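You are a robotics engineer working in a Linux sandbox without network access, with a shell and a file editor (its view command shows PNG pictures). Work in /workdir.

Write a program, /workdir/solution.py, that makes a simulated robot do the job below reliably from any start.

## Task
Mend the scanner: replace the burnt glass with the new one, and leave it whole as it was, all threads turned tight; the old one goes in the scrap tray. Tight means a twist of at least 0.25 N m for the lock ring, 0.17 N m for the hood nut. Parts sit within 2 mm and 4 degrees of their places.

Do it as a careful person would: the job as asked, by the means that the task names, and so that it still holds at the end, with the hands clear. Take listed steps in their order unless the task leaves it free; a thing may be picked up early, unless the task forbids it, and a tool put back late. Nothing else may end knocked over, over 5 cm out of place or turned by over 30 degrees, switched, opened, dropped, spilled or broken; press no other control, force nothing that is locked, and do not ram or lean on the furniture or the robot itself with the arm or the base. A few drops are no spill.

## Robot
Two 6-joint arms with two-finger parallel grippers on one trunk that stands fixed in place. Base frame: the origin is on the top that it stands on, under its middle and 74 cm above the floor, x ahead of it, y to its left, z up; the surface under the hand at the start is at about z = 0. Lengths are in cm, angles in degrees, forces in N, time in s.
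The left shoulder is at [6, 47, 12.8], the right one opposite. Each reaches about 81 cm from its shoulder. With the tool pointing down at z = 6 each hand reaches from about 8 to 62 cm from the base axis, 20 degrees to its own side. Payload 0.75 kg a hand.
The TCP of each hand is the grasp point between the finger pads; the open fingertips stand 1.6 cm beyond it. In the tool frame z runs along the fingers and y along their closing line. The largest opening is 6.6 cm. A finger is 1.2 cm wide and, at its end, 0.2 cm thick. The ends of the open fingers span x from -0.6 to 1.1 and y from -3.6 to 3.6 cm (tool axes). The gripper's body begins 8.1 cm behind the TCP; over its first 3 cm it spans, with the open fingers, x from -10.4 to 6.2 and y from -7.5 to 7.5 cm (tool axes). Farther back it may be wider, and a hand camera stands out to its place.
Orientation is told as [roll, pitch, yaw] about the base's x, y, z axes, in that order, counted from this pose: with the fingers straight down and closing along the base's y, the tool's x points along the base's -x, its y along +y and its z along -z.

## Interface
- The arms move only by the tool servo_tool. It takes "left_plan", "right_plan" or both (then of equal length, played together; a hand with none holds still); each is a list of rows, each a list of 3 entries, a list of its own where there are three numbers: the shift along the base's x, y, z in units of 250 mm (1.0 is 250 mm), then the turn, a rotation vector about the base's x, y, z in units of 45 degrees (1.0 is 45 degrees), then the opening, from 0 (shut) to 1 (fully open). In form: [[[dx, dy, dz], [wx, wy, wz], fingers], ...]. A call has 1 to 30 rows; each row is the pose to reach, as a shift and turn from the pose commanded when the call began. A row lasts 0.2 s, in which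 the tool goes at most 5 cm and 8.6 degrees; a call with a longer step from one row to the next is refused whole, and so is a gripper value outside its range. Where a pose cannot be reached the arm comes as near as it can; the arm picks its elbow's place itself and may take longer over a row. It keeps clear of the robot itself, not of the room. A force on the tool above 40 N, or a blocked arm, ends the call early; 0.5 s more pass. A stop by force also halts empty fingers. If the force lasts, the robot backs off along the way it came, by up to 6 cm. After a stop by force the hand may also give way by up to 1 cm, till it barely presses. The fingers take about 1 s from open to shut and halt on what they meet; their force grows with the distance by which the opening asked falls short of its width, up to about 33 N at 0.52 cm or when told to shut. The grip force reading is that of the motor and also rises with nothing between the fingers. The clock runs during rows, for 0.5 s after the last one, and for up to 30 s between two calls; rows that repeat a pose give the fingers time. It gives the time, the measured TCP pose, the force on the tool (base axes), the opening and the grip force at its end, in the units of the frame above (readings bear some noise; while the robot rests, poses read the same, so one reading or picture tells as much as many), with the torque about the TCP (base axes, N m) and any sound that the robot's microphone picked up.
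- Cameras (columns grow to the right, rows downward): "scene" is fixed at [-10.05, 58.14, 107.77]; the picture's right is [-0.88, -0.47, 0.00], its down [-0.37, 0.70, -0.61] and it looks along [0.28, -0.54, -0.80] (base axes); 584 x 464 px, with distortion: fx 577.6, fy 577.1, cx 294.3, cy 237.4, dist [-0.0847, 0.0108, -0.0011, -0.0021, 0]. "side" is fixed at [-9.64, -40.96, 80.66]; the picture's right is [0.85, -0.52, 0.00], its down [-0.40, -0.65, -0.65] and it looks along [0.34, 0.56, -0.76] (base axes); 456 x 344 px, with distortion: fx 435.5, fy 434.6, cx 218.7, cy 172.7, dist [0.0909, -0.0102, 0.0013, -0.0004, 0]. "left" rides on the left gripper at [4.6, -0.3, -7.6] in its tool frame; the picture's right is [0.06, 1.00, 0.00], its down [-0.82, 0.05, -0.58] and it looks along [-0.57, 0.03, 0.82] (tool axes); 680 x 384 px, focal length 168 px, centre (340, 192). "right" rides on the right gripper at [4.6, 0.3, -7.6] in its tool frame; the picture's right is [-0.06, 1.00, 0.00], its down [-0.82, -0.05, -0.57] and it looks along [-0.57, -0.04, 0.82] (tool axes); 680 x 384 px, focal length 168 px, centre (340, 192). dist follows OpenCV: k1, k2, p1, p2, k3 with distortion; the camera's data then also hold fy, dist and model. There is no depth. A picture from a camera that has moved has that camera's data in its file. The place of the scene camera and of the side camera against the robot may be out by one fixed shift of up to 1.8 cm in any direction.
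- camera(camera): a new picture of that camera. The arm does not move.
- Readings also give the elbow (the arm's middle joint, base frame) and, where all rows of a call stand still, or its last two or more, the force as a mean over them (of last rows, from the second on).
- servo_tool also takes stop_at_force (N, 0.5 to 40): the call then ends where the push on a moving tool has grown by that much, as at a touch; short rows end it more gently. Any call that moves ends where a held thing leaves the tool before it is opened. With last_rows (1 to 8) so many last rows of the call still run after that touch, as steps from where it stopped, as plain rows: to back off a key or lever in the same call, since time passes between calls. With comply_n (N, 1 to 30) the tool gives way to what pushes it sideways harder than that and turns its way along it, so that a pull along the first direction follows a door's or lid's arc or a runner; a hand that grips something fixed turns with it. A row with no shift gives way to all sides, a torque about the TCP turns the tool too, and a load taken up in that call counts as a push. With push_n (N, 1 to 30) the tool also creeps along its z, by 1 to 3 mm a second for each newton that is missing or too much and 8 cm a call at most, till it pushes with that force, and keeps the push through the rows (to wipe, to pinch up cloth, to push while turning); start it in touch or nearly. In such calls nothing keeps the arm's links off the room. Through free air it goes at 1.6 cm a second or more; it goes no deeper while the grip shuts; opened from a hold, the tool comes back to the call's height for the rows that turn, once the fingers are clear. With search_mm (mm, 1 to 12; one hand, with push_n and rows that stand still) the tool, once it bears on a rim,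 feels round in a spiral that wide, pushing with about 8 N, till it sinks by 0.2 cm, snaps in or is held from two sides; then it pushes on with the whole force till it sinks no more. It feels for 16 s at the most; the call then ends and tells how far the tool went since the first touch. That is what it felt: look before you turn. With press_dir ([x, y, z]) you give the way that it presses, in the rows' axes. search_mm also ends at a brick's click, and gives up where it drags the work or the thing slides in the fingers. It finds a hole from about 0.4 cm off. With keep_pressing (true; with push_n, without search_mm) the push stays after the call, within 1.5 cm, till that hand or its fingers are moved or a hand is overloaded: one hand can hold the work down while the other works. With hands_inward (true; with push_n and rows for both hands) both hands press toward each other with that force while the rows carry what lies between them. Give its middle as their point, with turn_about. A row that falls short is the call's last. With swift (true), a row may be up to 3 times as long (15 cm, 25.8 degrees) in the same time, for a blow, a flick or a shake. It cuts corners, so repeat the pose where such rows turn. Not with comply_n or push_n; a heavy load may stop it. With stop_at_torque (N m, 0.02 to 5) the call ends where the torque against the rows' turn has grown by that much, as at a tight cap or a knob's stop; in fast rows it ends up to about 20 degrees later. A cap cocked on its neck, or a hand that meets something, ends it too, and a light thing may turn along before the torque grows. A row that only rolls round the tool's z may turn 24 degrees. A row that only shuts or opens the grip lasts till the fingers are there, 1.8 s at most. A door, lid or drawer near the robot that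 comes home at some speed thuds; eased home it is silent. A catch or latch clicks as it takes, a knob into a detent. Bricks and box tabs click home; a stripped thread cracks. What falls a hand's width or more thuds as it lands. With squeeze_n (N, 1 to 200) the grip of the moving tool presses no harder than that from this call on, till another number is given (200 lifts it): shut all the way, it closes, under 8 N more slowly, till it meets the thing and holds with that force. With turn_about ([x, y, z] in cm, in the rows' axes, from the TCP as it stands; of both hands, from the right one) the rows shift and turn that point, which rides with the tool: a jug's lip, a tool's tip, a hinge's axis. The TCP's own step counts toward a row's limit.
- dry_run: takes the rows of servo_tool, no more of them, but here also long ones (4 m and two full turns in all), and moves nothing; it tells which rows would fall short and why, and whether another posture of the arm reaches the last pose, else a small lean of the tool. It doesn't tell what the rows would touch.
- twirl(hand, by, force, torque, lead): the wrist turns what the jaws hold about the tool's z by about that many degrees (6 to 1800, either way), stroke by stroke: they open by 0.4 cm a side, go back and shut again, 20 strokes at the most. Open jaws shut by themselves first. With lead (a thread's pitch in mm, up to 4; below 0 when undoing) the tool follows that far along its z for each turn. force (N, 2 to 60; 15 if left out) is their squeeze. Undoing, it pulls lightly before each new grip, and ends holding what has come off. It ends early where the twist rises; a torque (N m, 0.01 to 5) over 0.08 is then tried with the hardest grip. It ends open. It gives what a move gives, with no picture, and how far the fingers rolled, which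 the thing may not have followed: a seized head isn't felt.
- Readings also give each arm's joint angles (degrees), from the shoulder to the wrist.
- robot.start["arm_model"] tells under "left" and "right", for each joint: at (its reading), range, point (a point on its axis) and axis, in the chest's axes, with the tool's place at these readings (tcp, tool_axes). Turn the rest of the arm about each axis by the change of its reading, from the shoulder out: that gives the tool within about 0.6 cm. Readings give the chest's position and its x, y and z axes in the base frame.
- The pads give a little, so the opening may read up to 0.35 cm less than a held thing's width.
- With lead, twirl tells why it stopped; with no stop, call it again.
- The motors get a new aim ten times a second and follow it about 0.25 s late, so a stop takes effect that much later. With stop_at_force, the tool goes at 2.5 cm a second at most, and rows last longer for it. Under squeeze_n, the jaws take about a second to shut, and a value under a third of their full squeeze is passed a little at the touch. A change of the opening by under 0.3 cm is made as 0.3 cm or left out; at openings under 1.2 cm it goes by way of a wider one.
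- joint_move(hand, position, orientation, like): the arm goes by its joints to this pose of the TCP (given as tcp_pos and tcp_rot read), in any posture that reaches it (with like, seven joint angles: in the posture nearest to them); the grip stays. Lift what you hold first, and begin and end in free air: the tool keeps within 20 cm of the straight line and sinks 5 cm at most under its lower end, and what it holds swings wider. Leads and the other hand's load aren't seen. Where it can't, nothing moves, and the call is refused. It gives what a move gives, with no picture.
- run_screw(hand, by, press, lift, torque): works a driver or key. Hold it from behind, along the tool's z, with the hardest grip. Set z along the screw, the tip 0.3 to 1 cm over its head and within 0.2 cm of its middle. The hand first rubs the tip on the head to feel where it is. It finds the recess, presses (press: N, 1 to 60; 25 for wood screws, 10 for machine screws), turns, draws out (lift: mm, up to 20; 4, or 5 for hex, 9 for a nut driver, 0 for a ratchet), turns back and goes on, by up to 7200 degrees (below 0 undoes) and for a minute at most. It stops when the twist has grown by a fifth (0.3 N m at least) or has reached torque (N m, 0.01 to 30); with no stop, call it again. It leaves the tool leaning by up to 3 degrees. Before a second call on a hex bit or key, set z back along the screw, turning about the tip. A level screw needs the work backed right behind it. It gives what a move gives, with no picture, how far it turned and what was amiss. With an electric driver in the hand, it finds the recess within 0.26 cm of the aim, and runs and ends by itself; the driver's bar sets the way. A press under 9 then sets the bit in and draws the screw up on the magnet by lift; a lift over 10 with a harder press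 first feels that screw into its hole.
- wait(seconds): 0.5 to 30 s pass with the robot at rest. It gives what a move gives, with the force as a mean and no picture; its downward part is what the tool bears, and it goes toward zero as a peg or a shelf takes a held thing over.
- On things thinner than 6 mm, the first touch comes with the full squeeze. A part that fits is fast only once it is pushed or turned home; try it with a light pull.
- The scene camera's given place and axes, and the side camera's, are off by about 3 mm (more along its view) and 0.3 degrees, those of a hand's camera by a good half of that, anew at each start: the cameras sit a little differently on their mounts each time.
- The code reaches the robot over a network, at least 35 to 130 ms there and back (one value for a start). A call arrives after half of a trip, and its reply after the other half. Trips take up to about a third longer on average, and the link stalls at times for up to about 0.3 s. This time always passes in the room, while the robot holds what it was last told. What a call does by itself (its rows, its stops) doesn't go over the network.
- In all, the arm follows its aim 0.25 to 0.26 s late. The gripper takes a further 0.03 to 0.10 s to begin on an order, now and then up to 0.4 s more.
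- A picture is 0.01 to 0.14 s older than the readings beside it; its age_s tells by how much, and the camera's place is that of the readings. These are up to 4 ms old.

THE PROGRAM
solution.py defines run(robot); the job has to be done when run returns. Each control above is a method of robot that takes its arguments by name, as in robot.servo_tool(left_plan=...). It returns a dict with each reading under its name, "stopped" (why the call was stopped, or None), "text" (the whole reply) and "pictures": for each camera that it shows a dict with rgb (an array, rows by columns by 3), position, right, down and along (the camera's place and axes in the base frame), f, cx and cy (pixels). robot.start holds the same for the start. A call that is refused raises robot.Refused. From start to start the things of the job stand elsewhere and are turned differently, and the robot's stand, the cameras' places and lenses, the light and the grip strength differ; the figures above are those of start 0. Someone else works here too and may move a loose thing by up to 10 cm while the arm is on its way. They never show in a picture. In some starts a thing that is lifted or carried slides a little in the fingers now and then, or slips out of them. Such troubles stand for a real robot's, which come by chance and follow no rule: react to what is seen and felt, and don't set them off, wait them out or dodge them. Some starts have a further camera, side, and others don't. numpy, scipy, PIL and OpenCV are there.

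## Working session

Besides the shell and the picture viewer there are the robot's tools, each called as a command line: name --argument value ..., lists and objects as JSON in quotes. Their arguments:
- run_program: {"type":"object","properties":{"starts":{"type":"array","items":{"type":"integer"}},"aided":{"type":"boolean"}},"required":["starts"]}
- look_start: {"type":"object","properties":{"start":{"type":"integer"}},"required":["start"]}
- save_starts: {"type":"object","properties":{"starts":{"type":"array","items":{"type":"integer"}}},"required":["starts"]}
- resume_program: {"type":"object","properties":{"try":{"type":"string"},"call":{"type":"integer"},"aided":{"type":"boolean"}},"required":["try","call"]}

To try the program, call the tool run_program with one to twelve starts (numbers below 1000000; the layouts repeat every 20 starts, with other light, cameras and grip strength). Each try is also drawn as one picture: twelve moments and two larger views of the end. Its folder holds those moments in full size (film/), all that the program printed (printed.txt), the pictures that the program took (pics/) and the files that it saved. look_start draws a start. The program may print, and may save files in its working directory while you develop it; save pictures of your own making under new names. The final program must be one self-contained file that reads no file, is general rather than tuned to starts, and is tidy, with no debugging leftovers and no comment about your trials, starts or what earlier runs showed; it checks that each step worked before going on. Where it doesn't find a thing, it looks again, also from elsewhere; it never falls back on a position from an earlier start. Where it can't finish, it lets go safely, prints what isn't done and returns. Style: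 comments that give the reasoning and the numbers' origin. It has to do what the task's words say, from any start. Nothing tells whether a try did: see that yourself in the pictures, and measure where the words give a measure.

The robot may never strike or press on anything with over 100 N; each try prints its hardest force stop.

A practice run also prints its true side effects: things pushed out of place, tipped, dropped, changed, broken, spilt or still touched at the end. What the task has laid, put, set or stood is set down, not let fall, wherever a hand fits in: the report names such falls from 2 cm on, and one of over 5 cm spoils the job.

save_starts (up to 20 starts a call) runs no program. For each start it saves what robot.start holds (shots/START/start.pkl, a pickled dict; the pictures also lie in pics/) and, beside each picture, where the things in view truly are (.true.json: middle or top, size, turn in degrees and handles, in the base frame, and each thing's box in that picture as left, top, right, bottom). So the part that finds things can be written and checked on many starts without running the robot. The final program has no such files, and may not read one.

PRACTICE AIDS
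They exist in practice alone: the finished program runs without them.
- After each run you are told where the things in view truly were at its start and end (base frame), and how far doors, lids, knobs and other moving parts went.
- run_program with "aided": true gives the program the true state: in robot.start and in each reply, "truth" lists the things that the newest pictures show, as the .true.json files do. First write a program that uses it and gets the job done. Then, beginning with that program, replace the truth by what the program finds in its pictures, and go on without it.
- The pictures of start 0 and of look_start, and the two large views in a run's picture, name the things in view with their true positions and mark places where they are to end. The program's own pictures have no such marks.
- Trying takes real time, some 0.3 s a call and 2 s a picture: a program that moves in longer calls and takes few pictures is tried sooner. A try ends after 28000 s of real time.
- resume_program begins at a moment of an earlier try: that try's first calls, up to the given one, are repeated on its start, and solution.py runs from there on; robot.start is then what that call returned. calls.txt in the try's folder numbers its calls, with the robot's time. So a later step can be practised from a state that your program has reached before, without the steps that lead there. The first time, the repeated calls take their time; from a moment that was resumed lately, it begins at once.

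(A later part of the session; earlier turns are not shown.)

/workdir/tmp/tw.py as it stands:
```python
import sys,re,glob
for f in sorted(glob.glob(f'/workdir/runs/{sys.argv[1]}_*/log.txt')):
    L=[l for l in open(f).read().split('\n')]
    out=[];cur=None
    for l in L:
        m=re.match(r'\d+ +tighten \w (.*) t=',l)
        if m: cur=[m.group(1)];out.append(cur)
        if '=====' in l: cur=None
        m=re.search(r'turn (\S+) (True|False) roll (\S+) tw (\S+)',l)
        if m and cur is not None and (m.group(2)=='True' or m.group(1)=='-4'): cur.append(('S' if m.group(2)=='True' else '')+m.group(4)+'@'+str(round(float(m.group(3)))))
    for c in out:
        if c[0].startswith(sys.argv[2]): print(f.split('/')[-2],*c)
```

```bash
cd /workdir; ls; cat final.sh; ls runs | tail -30; cd tmp; python3 tw.py 048 hood | tail -40; python3 tw.py 048 lock | tail -20
```

```text
ba0.py
build.sh
ctx.sh
e1.py
exp_base.py
final.sh
fing.py
kin.py
lg.sh
mont.py
pics
runs
shots
solution.py
src
src_018
src_025
src_032
src_033
src_043
src_044
src_045
start0
t1.py
t2.py
t3.py
t4.py
t5.py
tmp
v0.py
cd /workdir; cat src/[a-z]_*.py > solution.py; python3 -c "import solution"; wc solution.py
045_start156
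045_start157
046_start128
046_start137
046_start145
046_start150
046_start151
046_start154
047_start128
047_start137
047_start145
047_start146
047_start147
047_start148
047_start149
047_start150
047_start151
047_start154
048_start158
048_start159
048_start160
048_start161
048_start162
048_start163
048_start164
048_start165
048_start166
048_start167
048_start168
048_start169
048_start158 hood nut S-0.19@151 0.3@149 0.35@145 0.39@141 0.45@137
048_start158 hood nut S-0.18@-98 0.27@-100 0.34@-104 0.37@-108 0.44@-112
048_start159 hood nut S-0.11@139 0.25@136 0.31@132 0.35@128 0.39@124 0.41@120
048_start159 hood nut S-0.21@-98 0.29@-100 0.35@-104 0.34@-108 0.43@-112 0.44@-116
048_start160 hood nut S-0.15@101 0.2@99 0.27@95 0.3@91 0.32@87 0.38@83 0.41@79
048_start160 hood nut S-0.2@-113 0.28@-115 0.25@-120 0.26@-123 0.36@-128 0.4@-131 0.39@-135
048_start161 hood nut S-0.14@149 0.23@146 0.23@142 0.31@139 0.29@134 0.26@130 0.32@127 0.41@123 0.43@119
048_start161 hood nut S-0.22@-96 0.27@-99 0.33@-103 0.41@-107 0.41@-110
048_start162 hood nut S-0.17@137 0.18@135 0.27@131 0.3@127 0.35@123 0.33@119 0.29@115 0.29@111 0.37@107 0.43@103
048_start162 hood nut S-0.16@-93 0.28@-95 0.31@-99 0.25@-103 0.32@-107 0.41@-111 0.4@-115
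048_start163 hood nut S-0.23@-13 0.3@-15 0.36@-19 0.41@-23 0.35@-27 0.29@-31 0.25@-35 0.33@-39 0.44@-43 0.44@-47
048_start163 hood nut S-0.25@-118 0.25@-120 0.33@-124 0.26@-128 0.32@-132 0.39@-136 0.36@-140 0.43@-144
048_start164 hood nut S-0.12@149 0.25@146 0.25@142 0.3@138 0.42@134 0.43@131
048_start164 hood nut S-0.19@-103 0.27@-105 0.27@-109 0.33@-113 0.36@-117 0.39@-121 0.45@-125
048_start165 hood nut S-0.15@144 0.15@142 0.19@138 0.25@134 0.27@130 0.29@126 0.33@122 0.39@118 0.42@114
048_start165 hood nut S-0.21@-81 0.23@-84 0.31@-87 0.37@-91 0.39@-95 0.44@-99
048_start166 hood nut S-0.2@-17 0.29@-19 0.36@-23 0.39@-27 0.47@-31
048_start166 hood nut S-0.18@-114 0.31@-117 0.33@-120 0.35@-124 0.45@-128
048_start167 hood nut S-0.2@152 0.23@149 0.3@145 0.29@141 0.36@137 0.37@134 0.41@130 0.39@125
048_start167 hood nut S-0.18@-114 0.23@-116 0.29@-120 0.37@-124 0.31@-128 0.31@-132 0.23@-136 0.3@-140 0.42@-144 0.44@-148
048_start168 hood nut S-0.15@146 0.19@143 0.24@139 0.3@135 0.38@131 0.31@127 0.24@123 0.3@119 0.41@115 0.47@111
048_start168 hood nut S-0.22@-92 0.29@-94 0.27@-98 0.23@-102 0.35@-106 0.36@-110 0.41@-113 0.49@-117
048_start169 hood nut S-0.14@129 0.21@126 0.28@123 0.35@119 0.4@115 0.38@111 0.44@107
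048_start169 hood nut S-0.2@-92 0.37@-94 0.3@-98 0.3@-102 0.38@-106 0.38@-110 0.4@-114
048_start158 lock ring S-0.16@130 0.17@127 0.27@123 0.28@119 0.36@115 0.49@112 0.63@108
048_start159 lock ring S-0.19@137 0.25@134 0.28@130 0.34@126 0.48@123 0.56@119
048_start160 lock ring S-0.21@129 0.2@126 0.32@123 0.39@118 0.44@115 0.57@111
048_start161 lock ring S-0.14@88 0.21@85 0.22@81 0.32@77 0.36@74 0.47@70 0.58@66
048_start162 lock ring S-0.19@63 0.18@60 0.28@57 0.34@53 0.43@49 0.57@45
048_start163 lock ring S-0.18@124 0.23@122 0.27@118 0.34@114 0.43@110 0.58@107
048_start164 lock ring S-0.17@137 0.24@134 0.26@130 0.35@126 0.43@123 0.55@119
048_start165 lock ring S-0.16@155 0.18@152 0.25@148 0.3@144 0.37@140 0.5@137 0.55@133
048_start166 lock ring S-0.19@129 0.2@126 0.24@123 0.36@119 0.37@115 0.44@111 0.65@107
048_start167 lock ring S-0.15@126 0.2@123 0.22@119 0.34@116 0.39@112 0.5@108 0.56@104
048_start168 lock ring S-0.17@149 0.21@147 0.28@143 0.38@139 0.45@135 0.57@131
048_start169 lock ring S-0.14@150 0.16@147 0.21@143 0.31@139 0.36@136 0.46@131 0.46@128 0.57@124
```

```bash
cd /workdir; for s in 162 169; do echo == $s; cat runs/048_start$s/printed.txt | head -30; ls runs/048_start$s; grep -n -i -B14 -A6 "do not hold" runs/048_start$s/log.txt | cut -c1-220 | head -80; done
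```

```text
== 162
Setback: the fingers do not hold the burnt glass
calls.txt
ck0001_0.pkl
ck0010_1.pkl
ck0080_2.pkl
ck0155_3.pkl
ck0183_4.pkl
ck0229_5.pkl
ck0249_6.pkl
ck0290_7.pkl
ck0320_8.pkl
ck0356_9.pkl
ck0421_10.pkl
ck0481_11.pkl
ck0578_12.pkl
ck0649_13.pkl
ck0656_14.pkl
film
film.png
log.pkl
log.txt
p0018_see.pkl
p0018_see.png
p0022_see.pkl
p0022_see.png
p0066_hoodnut.pkl
p0066_hoodnut.png
p0072_hoodnut.pkl
p0072_hoodnut.png
p0080_see.pkl
p0080_see.png
p0091_see.pkl
p0091_see.png
p0095_see.pkl
p0095_see.png
p0141_hoodnut.pkl
p0141_hoodnut.png
p0146_hoodnut.pkl
p0146_hoodnut.png
p0155_see.pkl
p0155_see.png
p0161_see.pkl
p0161_see.png
p0166_hood.pkl
p0166_hood.png
p0174_hood.pkl
p0174_hood.png
p0183_see.pkl
p0183_see.png
p0188_see.pkl
p0188_see.png
p0216_lockring.pkl
p0216_lockring.png
p0220_lockring.pkl
p0220_lockring.png
p0229_see.pkl
p0229_see.png
p0234_see.pkl
p0234_see.png
p0238_sealring.pkl
p0238_sealring.png
p0241_sealring.pkl
p0241_sealring.png
p0249_see.pkl
p0249_see.png
p0257_see.pkl
p0257_see.png
p0264_scene.png
p0271_see.pkl
p0271_see.png
p0278_burntglass.pkl
p0278_burntglass.png
p0281_burntglass.pkl
p0281_burntglass.png
p0290_see.pkl
p0290_see.png
p0295_see.pkl
p0295_see.png
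p0297_see.pkl
p0297_see.png
p0302_newglass.pkl
p0302_newglass.png
p0306_newglass.pkl
p0306_newglass.png
p0312_newglass.pkl
p0312_newglass.png
p0317_newglass.pkl
p0317_newglass.png
p0320_see.pkl
p0320_see.png
p0325_see.pkl
p0325_see.png
p0327_see.pkl
p0327_see.png
p0336_sealring.pkl
p0336_sealring.png
p0341_sealring.pkl
p0341_sealring.png
p0349_sealring.pkl
p0349_sealring.png
p0353_sealring.pkl
p0353_sealring.png
p0356_see.pkl
p0356_see.png
p0361_see.pkl
p0361_see.png
p0363_see.pkl
p0363_see.png
p0371_lockring.pkl
p0371_lockring.png
p0376_lockring.pkl
p0376_lockring.png
p0381_lockring.pkl
p0381_lockring.png
p0386_lockring.pkl
p0386_lockring.png
p0392_lockring.pkl
p0392_lockring.png
p0428_see.pkl
p0428_see.png
p0430_see.pkl
p0430_see.png
p0435_hood.pkl
p0435_hood.png
p0442_hood.pkl
p0442_hood.png
p0446_hood.pkl
p0446_hood.png
p0454_hood.pkl
p0454_hood.png
p0462_hood.pkl
p0462_hood.png
p0465_see.pkl
p0465_see.png
p0472_see.pkl
p0472_see.png
p0475_see.pkl
p0475_see.png
p0478_see.pkl
p0478_see.png
p0481_see.pkl
p0481_see.png
p0488_see.pkl
p0488_see.png
p0491_see.pkl
p0491_see.png
p0498_hoodnut.pkl
p0498_hoodnut.png
p0502_hoodnut.pkl
p0502_hoodnut.png
p0505_hoodnut.pkl
p0505_hoodnut.png
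p0510_hoodnut.pkl
p0510_hoodnut.png
p0514_hoodnut.pkl
p0514_hoodnut.png
p0519_hoodnut.pkl
p0519_hoodnut.png
p0584_see.pkl
p0584_see.png
p0586_see.pkl
p0586_see.png
p0591_hoodnut.pkl
p0591_hoodnut.png
p0596_hoodnut.pkl
p0596_hoodnut.png
p0599_hoodnut.pkl
p0599_hoodnut.png
p0604_hoodnut.pkl
p0604_hoodnut.png
p0656_see.pkl
p0656_see.png
pics
printed.txt
solution.py
155-240   travel l [27.03 33.45  4.45] [  0.2   0.4 -75. ] F [ 0.5 -0.6  1.2] T -0.01 w 3.99
156-241   see 0 tip [0.15 0.   2.13] hold [ 0.47 -0.02] mid [26.99 33.61  2.82] rel [12.5  28.62  2.82] TRUE [27.  33.7  3. ] tilt 1 yaw -120.0
157-241   set_down l [27.  33.5  0. ] -75.0 t=397.4 real=399
158-246    lower True [26.98 33.48 -0.2 ] rel [12.49 28.5  -0.2 ] [-0.6  1.2  8.6]
159-247    grip 5.6 l [26.96 33.33  1.93] [  0.1   0.9 -75.3] F [ 1.1  0.  -1.6] T -0.04 w 5.59
160-249    see 0 l [26.82 33.3   3.82] [ -0.1   0.7 -75.8] F [ 0.5 -0.2 -1.5] T 0.03 w 5.59 [14.46  5.   -0.06] [ 0.05  0.03  0.14  0.61 -0.32  3.01]
161-249    behold [26.98 33.46 -0.21] 0.1 -30.1 rel [12.49 28.47 -0.21] TRUE [27.  33.6  0.5] tilt 0 yaw -120.0
162-249  ===== 6 put the burnt glass in the tray t=405.6 real=410
163-252  travel l [34.44 41.96 30.48] [  0.    0.5 -10. ] F [-3.3 -0.1 -1.9] T -0.03 w 5.59
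164-253  pick r burnt glass t=410.1 real=413
165-256   travel r [14.09  4.77 11.66] [-0.2  0.4 44.5] F [1.4 1.7 1.1] T -0.02 w 5.23
166-257   see 4 r [14.05  4.73 11.63] [-0.3  0.4 44.5] F [1.4 1.7 1.1] T -0.02 w 5.23 [14.44  4.9  -0.13] [-0.79 -0.27 -0.1   0.92  1.6   1.73]
167-257      shift_in [1 1] 0.72
168-262   grip 0.0 r [14.67  5.18  9.24] [-0.1 -0.3 44.7] F [0.3 4.2 0.4] T 0.0 w 4.43
169:262  PRINT Setback: the fingers do not hold the burnt glass
170-264  TRUTH [('new glass', [17.2, 23.1, 0.8], 0), ('seal ring', [27.0, 33.6, 0.5], 0), ('air hood', [-0.1, 20.0, 3.2], 0), ('lock ring', [25.6, 24.6, 1.3], 0), ('hood nut', [8.9, 21.3, 1.4], 0), ('hood nut', [25.6, -2
171-264   recover l t=426.0 real=430
172-264   recover r t=426.0 real=430
173-265    grip 5.93 r [14.67  5.18  9.25] [-0.  -0.3 44.7] F [-0.7 -1.3 -0.1] T 0.01 w 5.92
174-268  pick r burnt glass t=431.1 real=433
175-270   travel r [14.66  5.26 12.4 ] [ 0.1 -0.4 44.6] F [0.4 1.4 1.4] T -0.05 w 5.23
== 169
Setback: stopped in row 5 (left hand): the held thing left the tool; the commanded pose is now the measured one
Setback: the fingers do not hold the burnt glass
Setback: the hood is not where it was
calls.txt
ck0000_0.pkl
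ck0009_1.pkl
ck0088_2.pkl
ck0173_3.pkl
ck0197_4.pkl
ck0262_5.pkl
ck0289_6.pkl
ck0335_7.pkl
ck0368_8.pkl
ck0400_9.pkl
ck0472_10.pkl
ck0553_11.pkl
ck0638_12.pkl
ck0775_13.pkl
ck0780_14.pkl
film
film.png
log.pkl
log.txt
p0018_see.pkl
p0018_see.png
p0022_see.pkl
p0022_see.png
p0072_scene.png
p0079_see.pkl
p0079_see.png
p0081_see.pkl
p0081_see.png
p0083_see.pkl
p0083_see.png
p0085_see.pkl
p0085_see.png
p0088_see.pkl
p0088_see.png
p0099_see.pkl
p0099_see.png
p0103_see.pkl
p0103_see.png
p0158_hoodnut.pkl
p0158_hoodnut.png
p0165_hoodnut.pkl
p0165_hoodnut.png
p0173_see.pkl
p0173_see.png
p0179_see.pkl
p0179_see.png
p0186_hood.pkl
p0186_hood.png
p0189_hood.pkl
p0189_hood.png
p0197_see.pkl
p0197_see.png
p0202_see.pkl
p0202_see.png
p0245_lockring.pkl
p0245_lockring.png
p0254_lockring.pkl
p0254_lockring.png
p0262_see.pkl
p0262_see.png
p0268_see.pkl
p0268_see.png
p0272_sealring.pkl
p0272_sealring.png
p0280_sealring.pkl
p0280_sealring.png
p0289_see.pkl
p0289_see.png
p0298_see.pkl
p0298_see.png
p0303_scene.png
p0310_see.pkl
p0310_see.png
p0318_burntglass.pkl
p0318_burntglass.png
p0322_burntglass.pkl
p0322_burntglass.png
p0324_burntglass.pkl
p0324_burntglass.png
p0335_see.pkl
p0335_see.png
p0343_see.pkl
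p0343_see.png
p0345_see.pkl
p0345_see.png
p0350_newglass.pkl
p0350_newglass.png
p0356_newglass.pkl
p0356_newglass.png
p0361_newglass.pkl
p0361_newglass.png
p0365_newglass.pkl
p0365_newglass.png
p0368_see.pkl
p0368_see.png
p0375_see.pkl
p0375_see.png
p0377_see.pkl
p0377_see.png
p0381_sealring.pkl
p0381_sealring.png
p0386_sealring.pkl
p0386_sealring.png
p0393_sealring.pkl
p0393_sealring.png
p0397_sealring.pkl
p0397_sealring.png
p0400_see.pkl
p0400_see.png
p0407_see.pkl
p0407_see.png
p0410_see.pkl
p0410_see.png
p0416_lockring.pkl
p0416_lockring.png
p0423_lockring.pkl
p0423_lockring.png
p0427_lockring.pkl
p0427_lockring.png
p0433_lockring.pkl
p0433_lockring.png
p0439_lockring.pkl
p0439_lockring.png
p0478_see.pkl
p0478_see.png
p0480_scene.png
p0487_see.pkl
p0487_see.png
p0498_see.pkl
p0498_see.png
p0501_see.pkl
p0501_see.png
p0504_see.pkl
p0504_see.png
p0507_see.pkl
p0507_see.png
p0512_see.pkl
p0512_see.png
p0515_see.pkl
p0515_see.png
p0521_hood.pkl
p0521_hood.png
p0528_hood.pkl
p0528_hood.png
p0532_hood.pkl
p0532_hood.png
p0542_hood.pkl
p0542_hood.png
p0550_hood.pkl
p0550_hood.png
p0553_see.pkl
p0553_see.png
p0559_see.pkl
p0559_see.png
p0562_see.pkl
p0562_see.png
p0571_hoodnut.pkl
p0571_hoodnut.png
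p0576_hoodnut.pkl
p0576_hoodnut.png
p0581_hoodnut.pkl
p0581_hoodnut.png
p0586_hoodnut.pkl
p0586_hoodnut.png
p0644_see.pkl
p0644_see.png
p0646_see.pkl
p0646_see.png
p0653_hoodnut.pkl
p0653_hoodnut.png
p0655_hoodnut.pkl
p0655_hoodnut.png
p0669_see.pkl
p0669_see.png
p0672_see.pkl
p0672_see.png
p0675_see.pkl
p0675_see.png
p0678_see.pkl
p0678_see.png
p0683_see.pkl
p0683_see.png
p0686_see.pkl
p0686_see.png
p0693_hoodnut.pkl
p0693_hoodnut.png
p0697_hoodnut.pkl
p0697_hoodnut.png
p0707_see.pkl
p0707_see.png
p0709_see.pkl
p0709_see.png
p0711_see.pkl
p0711_see.png
p0715_hoodnut.pkl
p0715_hoodnut.png
p0720_hoodnut.pkl
p0720_hoodnut.png
p0725_hoodnut.pkl
p0725_hoodnut.png
p0728_hoodnut.pkl
p0728_hoodnut.png
p0780_see.pkl
p0780_see.png
pics
printed.txt
solution.py
175-279   travel l [25.43 31.78  4.51] [   0.     0.6 -179.4] F [ 1.1 -0.6  1.5] T -0.02 w 4.0
176-280   see 0 tip [0.23 0.01 1.94] hold [ 0.89 -0.02] mid [25.68 31.78  3.07] rel [11.5  26.25  3.07] TRUE [25.9 31.3  3.1] tilt 0 yaw 134.0
177-280   set_down l [25.5 32.   0. ] 180.0 t=462.4 real=447
178-286    lower True [25.61 32.04 -0.08] rel [11.44 26.52 -0.08] [-1.8  0.6 11.6]
179-287    grip 5.6 l [25.35 32.05  1.91] [  0.1   1.5 179.8] F [ 1.7 -2.3 -1.1] T 0.03 w 5.6
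180-289    see 0 l [25.19 32.16  3.79] [  0.1   1.3 179.5] F [ 0.5 -0.6 -2.4] T -0.03 w 5.6 [14.73  5.29  1.2 ] [ 0.69  0.65 -0.32 -5.2   1.86 -1.38]
181-289    behold [25.55 32.03 -0.09] 0.0 -135.8 rel [11.38 26.51 -0.09] TRUE [25.9 31.6  0.5] tilt 0 yaw 134.0
182-289  ===== 6 put the burnt glass in the tray t=471.2 real=458
183-293  travel l [34.06 42.15 30.61] [ -0.1   0.2 -10.3] F [-2.1  0.9 -3.2] T -0.08 w 5.6
184-294  pick r burnt glass t=481.0 real=464
185-297   travel r [15.    5.57 11.11] [-0.4  0.7 46. ] F [0.6 0.1 1.4] T 0.01 w 5.24
186-298   see 4 r [15.2   5.46 11.11] [-0.3  0.8 46.1] F [0.6 0.1 1.4] T 0.01 w 5.24 [14.85  5.09  1.28] [ 0.92  0.57 -0.04 -0.96 -2.85 -0.96]
187-298      shift_in [1 0] 0.72
188-301   grip 0.0 r [14.88  5.14  9.31] [-0.2  0.8 46.6] F [0.4 3.1 0.9] T -0.09 w 4.43
189:301  PRINT Setback: the fingers do not hold the burnt glass
190-303  TRUTH [('new glass', [13.0, 32.7, 0.8], 0), ('seal ring', [25.9, 31.6, 0.5], 0), ('air hood', [15.1, 22.8, 3.2], 0), ('lock ring', [0.1, 18.5, 1.3], 0), ('hood nut', [25.3, 15.6, 1.0], 71), ('hood nut', [22.1, -
191-303   recover l t=494.6 real=478
192-303   recover r t=494.6 real=478
193-304    grip 5.93 r [14.92  5.2   9.22] [-0.3  0.6 46.6] F [1.1 5.3 0.9] T 0.0 w 5.93
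194-307  pick r burnt glass t=499.8 real=481
195-309   travel r [14.98  5.4  11.96] [ 0.3 -0.2 46.4] F [ 1.4  5.7 -0.1] T 0.02 w 5.23
```

```bash
cd /workdir; wc src/*.py; cat src/a_geom.py src/b_view.py src/c_arm.py
```

```text
   163    856   6240 src/a_geom.py
   210   1557  11257 src/b_view.py
   257   1714  14081 src/c_arm.py
   110    722   5666 src/d_survey.py
   136    426   7741 src/dev.py
     1      3     17 src/e0.py
     1      3     27 src/e1.py
    13     30    636 src/e10.py
     4     14    310 src/e11.py
    19     47    977 src/e12.py
    16     42    679 src/e13.py
    59    119   3792 src/e2.py
    35     57   2207 src/e3.py
    66    153   3972 src/e4.py
    86    205   5204 src/e5.py
    14     32    878 src/e6.py
    35    116   2125 src/e7.py
    38    110   2039 src/e8.py
     8     15    335 src/e9.py
   213   1618  12679 src/e_parts.py
   251   1723  13970 src/f_room.py
   703   4767  37680 src/g_hand.py
   247   1248  11261 src/h_job.py
  2685  15577 143773 total
"""Mend the scanner: change its burnt glass and screw it together again.

The steps are those of the leaflet, first backwards and then forwards.  The hood nuts, the hood,
the lock ring and the seal come off and are set down on the table, the burnt glass goes in the
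tray, the new one goes in, and the rest goes back on.

The arms' readings are off by millimetres and degrees, while the fits have a millimetre of play.
So all fine work goes by the hand cameras: the scanner's top tells where a hand truly is (Survey),
and a part's outline tells where it stands or how it sits in the fingers (Shape).  Each step checks
its result by sight or by feel and raises Trouble if that is wrong.  The hands then get empty and
clear, a part that has gone astray is looked for, and the step is begun again (Job).

Lengths are in cm, angles in degrees, forces in N and torques in N m.
"""

from contextlib import suppress
from copy import copy
from itertools import product
from operator import itemgetter

import cv2
import numpy as np
from scipy.spatial import ConvexHull
from scipy.spatial.transform import Rotation

# ---------------------------------------------------------------------------------------- Geometry

# The scanner, in its own frame: origin on the table under the lens, y along the
# line of the two studs.  Sizes were measured in hand-camera pictures.
PLATE_X, PLATE_Y, PLATE_Z = 4.53, 8.77, 6.2   # half sizes and height of the black top
PLATE_THICK = 1.0
STUD_Y = 7.0

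# The gripper, in the tool frame (from the robot's data sheet).
FULL_OPEN = 6.6
TIP = 1.6                                     # the fingertips stand this far beyond the TCP
DOWN = np.diag([-1.0, 1.0, -1.0])             # tool axes at roll = pitch = yaw = 0

UP = np.array([0.0, 0.0, 1.0])
MERIT = itemgetter(0)                         # what a search gives has its score first


class Trouble(Exception):
    """A step did not work out."""


def rot(vector):
    """The matrix of a rotation vector."""
    return cv2.Rodrigues(np.radians(np.asarray(vector, float)))[0]


def rotvec(matrix):
    return Rotation.from_matrix(matrix).as_rotvec(degrees=True)


def spin(yaw):
    return rot([0.0, 0.0, yaw])


def facing(yaw, lean=0.0):
    """Axes of a tool that points down, leaning about its closing line (above 0: camera up)."""
    return spin(yaw) @ DOWN @ rot([0.0, lean, 0.0])


def lean_for(axis):
    """The lean at which an axis, given in the tool frame, points up."""
    return np.degrees(np.arctan2(axis[0], -axis[2]))


def aligning(axis, goal):
    """The least turn that takes one direction to another."""
    normal = np.cross(axis, goal)
    return rot(normal / (length(normal) + 1e-9) * np.degrees(np.arctan2(length(normal), axis @ goal)))


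def wrap(angle, period=360.0):
    return (angle + period / 2) % period - period / 2


def tilt_of(axes):
    """The angle between a part's axis and the vertical."""
    return np.degrees(np.arccos(np.clip(axes[2, 2], -1, 1)))


def heading_of(vector):
    return np.degrees(np.arctan2(vector[1], vector[0]))


def yaw_of(axes):
    """Heading of a part or a tool whose y axis is about level."""
    return np.degrees(np.arctan2(-axes[0, 1], axes[1, 1]))


def length(vector):
    return float(np.linalg.norm(vector))


def circle(centre, radius, count=24):
    angle = np.arange(count) * 2 * np.pi / count
    return np.asarray(centre, float) + radius * np.c_[np.cos(angle), np.sin(angle), 0 * angle]


def box(x, y, z):
    """The corners of a level rectangle, from its half sizes and its height."""
    return np.array([[-x, -y, z], [x, -y, z], [x, y, z], [-x, y, z]], float)


def ramp(value, low, high):
    """0 at `low` and 1 at `high`, with an even slope between them."""
    return np.clip((value - low) / (high - low), 0, 1)


class Chain:
    """Kinematics of one arm, from the model that the robot gives."""

    REAL = [0, 1, 3, 4, 5, 6]                 # the third of the seven readings is no joint

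    def __init__(self, model, chest, chest_axes):
        to_base = np.array(chest_axes).T
        self.at = np.array(model["at"])[self.REAL]
        self.limits = np.array(model["range"])[self.REAL]
        self.points = np.array(model["point"])[self.REAL] @ to_base.T + chest
        axes = np.array(model["axis"])[self.REAL] @ to_base.T
        self.axes = axes / np.linalg.norm(axes, axis=1)[:, None]
        self.tcp = to_base @ model["tcp"] + chest
        self.tool = Rotation.from_matrix(to_base @ np.array(model["tool_axes"]).T).as_matrix()
        self.shoulder = self.points[1]

    def forward(self, q):
        """TCP, tool axes and the Jacobian (cm and degrees per degree) at joint angles q."""
        turn, shift, axes, points = np.eye(3), np.zeros(3), [], []
        for axis, point, angle in zip(self.axes, self.points, q - self.at):
            axes.append(turn @ axis)
            points.append(turn @ point + shift)
            step = rot(axis * angle)
            shift = shift + turn @ (point - step @ point)
            turn = turn @ step
        tcp, axes = turn @ self.tcp + shift, np.array(axes)
        jacobian = np.vstack([np.radians(np.cross(axes, tcp - np.array(points))).T, axes.T])
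        return tcp, turn @ self.tool, jacobian

    def permits(self, q, margin):
        """Whether joint angles exist, and keep a margin to their limits."""
        return q is not None and bool(((self.limits[:, 0] + margin < q) & (q < self.limits[:, 1] - margin)).all())

    def elbow(self, q):
        point = self.points[2]
        for k in (1, 0):
            point = self.points[k] + rot(self.axes[k] * (q[k] - self.at[k])) @ (point - self.points[k])
        return point

    def inverse(self, tcp, axes, q):
        """Joint angles near q for a pose, or None where the arm is too short."""
        q = np.array(q, float)
        for _ in range(40):
            now, now_axes, jacobian = self.forward(q)
            error = np.r_[tcp - now, rotvec(axes @ now_axes.T)]
            if np.abs(error).max() < 1e-3:
                return q
            step = np.linalg.lstsq(jacobian, error, rcond=None)[0]
            q += step * min(1.0, 25.0 / np.abs(step).max())
            q[2] = max(q[2], 3.0)             # never through the stretched elbow
        return None


# ---------------------------------------------------------------------------------------- Pictures

# Middle and half width of each colour's hue.  Brass mirrors the green table, so its range is wide.
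HUES = {"brass": (52.0, 27.0), "red": (5.0, 20.0), "blue": (214.0, 20.0)}
TABLE_RGB = np.float32([75, 90, 72])          # the table as a camera with no colour cast shows it


def greenness(rgb):
    """By what share green exceeds red and blue.  The 8 keeps the grain of dark pixels from passing for colour."""
    return (rgb[..., 1] - (rgb[..., 0] + rgb[..., 2]) / 2) / (rgb.max(-1) + 8)


def balanced(rgb):
    """A picture freed of its camera's cast and brightness.  Its greenest seventh is table in any view."""
    rgb = rgb.astype(np.float32)
    patches = cv2.resize(rgb, None, fx=1 / 8, fy=1 / 8, interpolation=cv2.INTER_AREA).reshape(-1, 3)
    table = np.median(patches[np.argsort(greenness(patches))[-len(patches) // 7:]], 0)
    return rgb * (TABLE_RGB / np.maximum(table, 20))


def paint(rgb, colour):
    """How much each pixel looks like a colour, from 0 to 1.

    Brightness counts only against the table's, since the light differs."""
    hue, saturation, value = np.moveaxis(cv2.cvtColor(rgb, cv2.COLOR_RGB2HSV), -1, 0)
    if colour in HUES:
        middle, width = HUES[colour]
        vivid = ramp(saturation * value / (value + 8), 0.28, 0.45)
        return ramp(np.abs(wrap(hue - middle)), width + 6, width - 6) * vivid
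    green = greenness(rgb)                    # a sixth for the table, under a twentieth for grey things
    table = ramp(green, 0.07, 0.13) * ramp(np.abs(hue - 120), 60, 45)
    if colour == "table":
        return table
    light = np.median(value[table > 0.9]) if (table > 0.9).any() else np.median(value)
    if colour == "black":
        return ramp(value / light, 0.62, 0.42) * ramp(green, 0.16, 0.10)
    if colour == "paper":
        return ramp(value / light, 1.05, 1.3) * ramp(green, 0.13, 0.07) * ramp(saturation, 0.35, 0.25)
    return ramp(green, 0.13, 0.07) * ramp(saturation, 0.35, 0.22) * ramp(value / light, 0.5, 0.75)   # silver


class View:
    """A picture and the pose of its camera (columns of `axes`: right, down, along)."""

    def __init__(self, picture, position=None, axes=None):
        self.rgb = balanced(picture["rgb"])
        self.position = np.array(picture["position"]) if position is None else position
        self.axes = np.array([picture[k] for k in ("right", "down", "along")]).T if axes is None else axes
        self.focal = np.array([picture["f"], picture.get("fy", picture["f"])])
        self.centre = np.array([picture["cx"], picture["cy"]]) - 0.5   # pixel middles are whole numbers
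        self.dist = picture.get("dist")
        self.hidden = np.zeros(self.rgb.shape[:2], np.uint8)           # what the fingers and their load cover
        self.colours = {}

    def project(self, points):
        """The pixels at which points show, through the lens's distortion if it has any."""
        local = (points - self.position) @ self.axes
        xy = local[..., :2] / np.maximum(local[..., 2:], 1e-3)
        if self.dist is not None:
            k1, k2, p1, p2, k3 = self.dist
            x, y = np.moveaxis(np.clip(xy, -1.2, 1.2), -1, 0)          # the lens model holds in the picture only
            r2 = x * x + y * y
            gain = 1 + r2 * (k1 + r2 * (k2 + r2 * k3))
            xy = np.stack([x * gain + 2 * p1 * x * y + p2 * (r2 + 2 * x * x),
                           y * gain + p1 * (r2 + 2 * y * y) + 2 * p2 * x * y], -1)
        return xy * self.focal + self.centre

    def outward(self, points, tangents):
        """Pixels of points on an outline, and the unit normals to the left of their tangents."""
        pixels = self.project(points)
        along = self.project(points + 0.01 * tangents) - pixels
        along /= np.linalg.norm(along, axis=-1, keepdims=True)
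        return pixels, np.stack([along[..., 1], -along[..., 0]], -1)

    def cover(self, mask, points):
        """Mark the convex outline of some points in a mask, cut off 2 cm in front of the camera."""
        depth = (points - self.position) @ self.axes[:, 2] - 2.0
        front = depth > 0
        if not front.any():
            return mask
        share = (depth[front, None] / (depth[front, None] - depth[~front]))[..., None]
        cuts = points[front, None] + share * (points[~front] - points[front, None])
        pixels = np.clip(self.project(np.vstack([points[front], cuts.reshape(-1, 3)])), -9000, 9000)
        return cv2.fillConvexPoly(mask, cv2.convexHull(np.round(pixels).astype(np.int32)), 1)

    def shrunk(self, factor):
        small = copy(self)
        small.rgb = cv2.resize(self.rgb, None, fx=1 / factor, fy=1 / factor, interpolation=cv2.INTER_AREA)
        small.hidden = cv2.resize(self.hidden, None, fx=1 / factor, fy=1 / factor, interpolation=cv2.INTER_AREA)
        small.focal, small.centre, small.colours = self.focal / factor, (self.centre + 0.5) / factor - 0.5, {}
        return small

    def paint(self, colour):
        if colour not in self.colours:
            self.colours[colour] = paint(self.rgb, colour)
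        return self.colours[colour]


def sample(image, pixels, outside=None):
    """Image values at fractional pixels; the last axis of the result is the channel."""
    flat = pixels.reshape(-1, pixels.shape[-2], 2).astype(np.float32)
    border = cv2.BORDER_REPLICATE if outside is None else cv2.BORDER_CONSTANT
    values = cv2.remap(image, flat, None, cv2.INTER_LINEAR, borderMode=border, borderValue=(outside or 0,) * 4)
    return values.reshape(*pixels.shape[:-1], -1)


STEP = 0.25                                   # profiles across an edge are read every quarter pixel


def profiles(image, pixels, normals, reach):
    """Offsets within reach, and the image one pixel inside and outside of each."""
    offsets = np.arange(-reach - 1, reach + 1 + STEP / 2, STEP)
    values = sample(image, pixels[:, None] + normals[:, None] * offsets[:, None])
    span = int(1 / STEP)
    return offsets[span:-span], values[:, :-2 * span], values[:, 2 * span:]


def dark_edge(view, pixels, normals, reach):
    """Offsets, the colour step at each, and how well it fits the border of something black."""
    offsets, inner, outer = profiles(view.rgb, pixels, normals, reach)
    step = np.linalg.norm(outer - inner, axis=2) * (outer.max(2) > inner.max(2))
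    return offsets, step, np.minimum(step / (inner.max(2) + 25), 0.8)


def peaks(offsets, step, guess):
    """Middle and height of the step that lies within a pixel of each guess."""
    near = np.abs(offsets - guess[:, None]) <= 1.0
    top = (step * near).argmax(1)
    height = step[np.arange(len(step)), top]
    weight = np.clip(step - 0.6 * height[:, None], 0, None) * (np.abs(offsets - offsets[top][:, None]) <= 1.5)
    return (weight * offsets).sum(1) / (weight.sum(1) + 1e-9), height


def straight_edge(view, pixels, normals, reach):
    """How far the two ends of a straight dark edge lie from the predicted pixels, and its weight; or None."""
    offsets, step, fit = dark_edge(view, pixels, normals, reach + 2)
    place = np.linalg.norm(pixels - pixels[0], axis=1)
    mix = np.c_[1 - place / place[-1], place / place[-1]]
    # Try all lines in reach, so that glints and clutter at single points count for little.
    ends = np.arange(-reach, reach + 0.01, 0.5)
    lines = np.stack(np.meshgrid(ends, ends), -1).reshape(-1, 2)
    lines = lines[np.abs(lines[:, 0] - lines[:, 1]) <= 1 + 0.15 * place[-1]]
    index = np.round((lines @ mix.T - offsets[0]) / STEP).astype(int)
    score = fit[np.arange(len(fit)), index].mean(1) * (1 - 0.15 * (lines ** 2).mean(1) / reach ** 2)
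    line = lines[score.argmax()]
    # Refine the best one by the points that are sharp (a step of 20 grey levels) and within a third of a pixel.
    found, height = peaks(offsets, step, mix @ line)
    for _ in range(4):
        weight = np.minimum(height / 20, 1) ** 2 / (1 + ((found - mix @ line) / 0.35) ** 2)
< truncated lines 339-382 >
...           shift = np.linalg.lstsq(rows * weight[:, None], wanted * weight, rcond=None)[0]
            weight[3:] = 1 / np.sqrt(1 + (rows @ shift - wanted)[3:] ** 2)
        view.position = view.position + shift
    return (view.position, axes) if weight[3:].sum() > 6 else None     # half of the twelve ends agree


def finger_mask(picture, mount, width):
    """The part of a hand's picture that its fingers cover: all below their upper outlines."""
    view = View(picture, *mount)
    for side in (-1, 1):
        near, far, back, far_back = view.project(finger_outline(side, width))
        knuckle = near + 2.2 * (back - near)
        outline = [far + 4 * (far_back - far), far, near, knuckle, knuckle + [side * 60, -8],
                   knuckle + [side * 600, 20], knuckle + [side * 600, 900]]
        cv2.fillPoly(view.hidden, [np.round(outline).astype(np.int32)], 1)
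    return view.hidden


# ---------------------------------------------------------------------------------------- The arms

class Arm:
    """One arm.  It keeps its command in joint angles and makes up for the joints' friction."""

    # A moving joint trails its command by about this much (the low ends of measured values,
    # since too much would overshoot).
    FRICTION = np.array([0.22, 0.6, 0.33, 0.1, 0.08, 0.3])
    ROLL = 160.0                              # the wrist rolls 175 degrees each way
    EASY = [10.0, 70.0, 0.0, 100.0]           # the middle four joints, with the arm half out and the tool down
    BENT = 30.0                               # the elbow is straight at a reading of 11 degrees

    def __init__(self, robot, side, survey):
        self.robot, self.side, self.survey = robot, side, survey
        start = robot.start
        self.chain = Chain(start["arm_model"][side], np.array(start["chest position"]), start["chest axes"])
        self.roll_sense = np.sign(self.chain.axes[5, 2])
        self.mount = None                     # the camera's pose in the tool frame
        self.opening = start[side + "_gripper_width"]
        self.load = np.zeros(6)               # the share of the command that friction is holding back
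        self.note(start)
        self.unlock_elbow()
        # Rows count from the command, which is not told: it points straight down, at a round heading.
        command = self.chain.inverse(self.read_tcp, facing(round(yaw_of(self.read_axes) / 5) * 5), self.q)
        self.command = self.q if command is None else command
        self.sag = self.command - self.q

    def unlock_elbow(self):
        """A stretched arm has fallen short of its command.  Draw it in, to a command that is known."""
        for draw in (7, 11, 15):
            if self.q[2] < self.BENT:
                goal = self.read_tcp + spin(self.bearing(self.read_tcp)) @ [-draw, 0, 2]
                like = np.insert(np.r_[self.q[0], self.EASY, self.q[5]], 2, 0.0)
                with suppress(self.robot.Refused):
                    self.note(self.robot.joint_move(hand=self.side, position=list(goal), orientation=[0, 0, 0],
                                                    like=list(like)))

    def note(self, reply):
        """Keep this arm's readings from a reply."""
        def get(name):
            return np.array(reply[f"{self.side}_{name}"])

        self.read_tcp = get("tcp_pos")
        self.read_axes = Rotation.from_euler("xyz", get("tcp_rot"), degrees=True).as_matrix() @ DOWN
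        self.force, self.torque = get("wrist_force"), get("wrist_torque")
        self.width = float(get("gripper_width"))
        q = get("joint angles")[Chain.REAL]
        # The pose is read more finely than the joint angles.
        fine = self.chain.inverse(self.read_tcp, self.read_axes, q)
        self.q = q if fine is None else fine

    def pose(self):
        """True TCP and tool axes, as far as the pictures have told."""
        return self.chain.forward(self.q + self.survey.offsets(self.side))[:2]

    def camera(self, errors):
        """The hand camera's place and axes, given the errors of the joints and of its own turn."""
        tcp, axes, _ = self.chain.forward(self.q + errors[:6])
        tips, turned = tcp + TIP * axes[:, 2], axes @ rot(errors[6:])   # the fingertips fix its place
        return tips + turned @ (self.mount[0] - TIP * UP), turned @ self.mount[1]

    def look(self):
        """A view from the hand camera.  The first one also finds how that is mounted."""
        picture = self.robot.camera(camera=self.side)["pictures"][self.side]
        if self.mount is None:
            self.mount = camera_mount(picture, self.side, self.width)
        if self.mount is None:
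            raise Trouble(f"the {self.side} camera does not show its fingers")
        view = View(picture, *self.camera(self.survey.errors(self.side)))
        view.hidden = finger_mask(picture, self.mount, self.width)
        return view

    def rows(self, commands, openings):
        """Joint commands as a plan for servo_tool, whose units are 25 cm and 45 degrees."""
        tcp, axes, _ = self.chain.forward(self.command)
        rows, before = [], np.zeros(3)
        for command, opening in zip(commands, openings):
            to, to_axes, _ = self.chain.forward(command)
            turn = rotvec(to_axes @ axes.T)
            if length(turn - before) > 180:   # count on past half a turn
                turn *= 1 - 360 / length(turn)
            rows.append([list((to - tcp) / 25), list(turn / 45), min(opening / FULL_OPEN, 1.0)])
            before = turn
        return {self.side + "_plan": rows}

    def send(self, commands, openings=None, **options):
        """Play joint commands, one a row.  Tells whether a stop that was asked for ended them."""
        openings = openings or [self.opening] * len(commands)
        for first in range(0, len(commands), 30):
            batch = slice(first, first + 30)
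            reply = self.robot.servo_tool(**self.rows(commands[batch], openings[batch]), **options)
            self.note(reply)
            self.opening = openings[batch][-1]
            stopped = reply["stopped"]
            # Sag, friction and a tight thread together hold a joint back by well under 15 degrees.
            if not stopped and ("out of reach" in reply["text"] or np.abs(commands[batch][-1] - self.q).max() > 15):
                stopped = f"the {self.side} arm falls short of its aim"
            if stopped:                       # the robot's command then stands where the arm is
                self.command, self.load = self.q + self.sag, np.zeros(6)
                if "stop_at_torque" in options and "torque" in stopped:
                    return True
                raise Trouble(stopped)
            for command in commands[batch]:
                self.load = np.clip(self.load + command - self.command, -self.FRICTION, self.FRICTION)
                self.command = np.array(command)
        return False

    def follow(self, path, opening=None, free=True):
        """Go through joint angles (as read), leading each joint by its friction.

        In free air, what is left of the gap to the command is the arm's sag.  The longer
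        the way, the more that tells."""
        commands, load = [], self.load
        before = self.q if free else self.command - self.sag - load
        travel = np.abs(path[-1] - before)[:5].max()
        for q in path:
            moving = np.abs(q - before) > 0.02
            load = np.where(moving, np.sign(q - before) * self.FRICTION, load)
            before = np.where(moving, q, before)
            commands.append(q + self.sag + load)
        self.send(commands + commands[-1:], opening and [opening] * (len(commands) + 1))
        if free:
            if length(self.force) > 25:       # friction alone shows as 15 N or so
                raise Trouble(f"the {self.side} hand has met something")
            self.sag += min(0.6 + 0.02 * travel, 1.0) * (self.command - self.q - self.load - self.sag)

    def bearing(self, point):
        return heading_of(point - self.chain.shoulder)

    def roll_for(self, tcp, axes):
        """How far the tool is turned against the arm's own heading, counter-clockwise from above."""
        return wrap(yaw_of(axes) - self.bearing(tcp))

    def joints_for(self, tcp, axes):
        """Joint angles (as read) that truly give a pose, or None."""
        near = np.r_[self.chain.at[0], self.EASY, self.chain.at[5]]
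        near[0] += (self.bearing(tcp) - self.bearing(self.chain.tcp)) * np.sign(self.chain.axes[0, 2])
        near[5] += (self.roll_for(tcp, axes) - self.roll_for(self.chain.tcp, self.chain.tool)) * self.roll_sense
        q = self.chain.inverse(tcp, axes, near)
        return None if q is None else q - self.survey.offsets(self.side)

    def reaches(self, tcp, axes):
        """Whether a pose leaves all joints some room, with the elbow bent, and the wrist bent downwards."""
        q = self.joints_for(tcp, axes)
        return self.chain.permits(q, 5.0) and q[2] > self.BENT and q[4] > 20 and abs(q[3]) < 80

    def polar(self, point):
        """Bearing, distance from the shoulder's axis, and height."""
        return np.array([self.bearing(point), length((point - self.chain.shoulder)[:2]), point[2]])

    def unpolar(self, bearing, radius, height):
        return np.r_[self.chain.shoulder[:2], height] + spin(bearing) @ [radius, 0, 0]

    def line(self, start, end, speed):
        """Poses along an arc round the shoulder that starts and ends gently.  The wrist rolls evenly.

        In its middle it goes `speed` cm or 6.5 degrees a row, which is 1.5 times its mean
        and leaves a margin to the 8.6 degrees that a row may turn."""
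        (now, now_axes), (tcp, axes) = start, end
        first, change = self.polar(now), self.polar(tcp) - self.polar(now)
        turn = change[0] + self.roll_for(tcp, axes) - self.roll_for(now, now_axes)
        lean = rotvec((spin(turn) @ now_axes).T @ axes)
        way = length(change * [np.radians(first[1] + max(change[1], 0)), 1, 1])
        count = int(np.ceil(1.5 * max(way / speed, (abs(turn) + length(lean)) / 6.5, 0.6)))
        times = np.arange(1, count + 1) / count
        return [(self.unpolar(*first + t * change), spin(t * turn) @ now_axes @ rot(t * lean))
                for t in times ** 2 * (3 - 2 * times)]

    def path(self, poses):
        """Joint angles for poses in a row, or None if a joint would meet its end or the wrist would flip over."""
        path = [self.joints_for(*pose) for pose in poses]
        if all(self.chain.permits(q, 1.0) for q in path) and np.abs(np.diff([self.q, *path], axis=0)).max() < 30:
            return path
        return None

    def move(self, tcp, axes, opening=None, speed=3.5, free=True):
        path = self.path(self.line(self.pose(), (tcp, axes), speed))
        if path is None:
            raise Trouble(f"the {self.side} arm cannot follow its way")
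        self.follow(path, opening, free)

    def miss(self, point, axes, tip):
        """How far a point of the tool (`tip`) and its axes are from their aim, and the joints' effect on both."""
        tcp, now_axes, jacobian = self.chain.forward(self.q + self.survey.offsets(self.side))
        lever = now_axes @ tip
        jacobian[:3] += np.radians(np.cross(jacobian[3:].T, lever)).T
        return np.r_[point - tcp - lever, rotvec(axes @ now_axes.T)], jacobian

    def settle(self, point, axes, tip=(0.0, 0.0, 0.0), within=0.07, height=0.25):
        """Bring a point of the tool to a place, with the tool's axes within a degree.

        The big joints stick and then jump by a millimetre, so the last correction is left
        to the wrist, at the price of a slight lean."""
        scale, stress = 1 / np.array([within, within, height, 1.0, 1.0, 0.8]), np.array([5, 5, 1, 1, 1, 1])
        for _ in range(5):
            error, jacobian = self.miss(point, axes, tip)
            error *= scale
            if np.abs(error).max() < 1:
                return
            for joints in ([3, 4, 5], [0, 3, 4, 5], [1, 2, 3, 4, 5], [0, 1, 2, 3, 4, 5]):
                effect = jacobian[:, joints] * scale[:, None]
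                step = np.zeros(6)
                step[joints] = np.linalg.lstsq(effect * stress[:, None], error * stress, rcond=None)[0]
                if np.abs(error - effect @ step[joints]).max() < 0.8:
                    break
            self.follow([self.q + step * k for k in np.linspace(0, 1, 2 + int(np.abs(step).max() / 2))[1:]])

    def lower(self, point, axes, tip):
        """Lower a point of the tool in small steps until it is at a place, or rests on something (then True).

        The big joints keep their direction, and so their friction; the wrist alone steers."""
        aim, lag, calm, steered = self.command - self.sag - self.load, 0.0, None, False
        error, jacobian = self.miss(point, axes, tip)
        most = np.array([0.25, 0.25, 1.0])                        # of steering in one step: x, y and yaw
        while (gap := -error[2]) > 0.15:
            steered = length(error[:2]) > 0.12 and not steered    # far off the line: steer first
            step = 0.0 if steered else 0.3
            aim = aim + self.rise(-step)
            aim[3:] += 0.8 * np.linalg.solve(jacobian[[0, 1, 5], 3:], np.clip(error[[0, 1, 5]], -most, most))
            self.follow([aim], free=False)
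            error, jacobian = self.miss(point, axes, tip)
            sunk = gap + error[2]
            lag += step - sunk
            calm = calm or max(self.force[2], 2.0)                # the force that friction alone shows
            # The arm is a spring of some 25 N a centimetre, so this lag is a push of about 10 N.
            if step and (lag > 0.38 and sunk < 0.13 or self.force[2] > calm + 6):
                return True
        return False

    def grip(self, opening, **options):
        """Take all push out of the command (friction keeps the arm where it is), then work the fingers."""
        self.send([self.q + self.sag] * 3, [self.opening, self.opening, opening], **options)
        self.load = np.zeros(6)

    def rise(self, height):
        """The change of the joints that lifts the tool by a little."""
        jacobian = self.chain.forward(self.q + self.survey.offsets(self.side))[2]
        return np.linalg.solve(jacobian, [0, 0, height, 0, 0, 0])

    @property
    def roll(self):
        return self.q[5] * self.roll_sense

    def stroke(self, angle, rise=0.0, pace=23.0, **options):
        """Roll the wrist by `pace` degrees a row, counter-clockwise from above for a positive angle, while rising."""
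        change = self.rise(rise)
        change[5] += angle * self.roll_sense

        def rows(pace):
            return [self.command + change * share for share in np.linspace(0, 1, 2 + int(abs(angle) / pace))[1:]]

        try:
            return self.send(rows(pace), **options)
        except self.robot.Refused:            # only a pure roll may go faster than 8.6 degrees a row
            return self.send(rows(8.0), **options)
```

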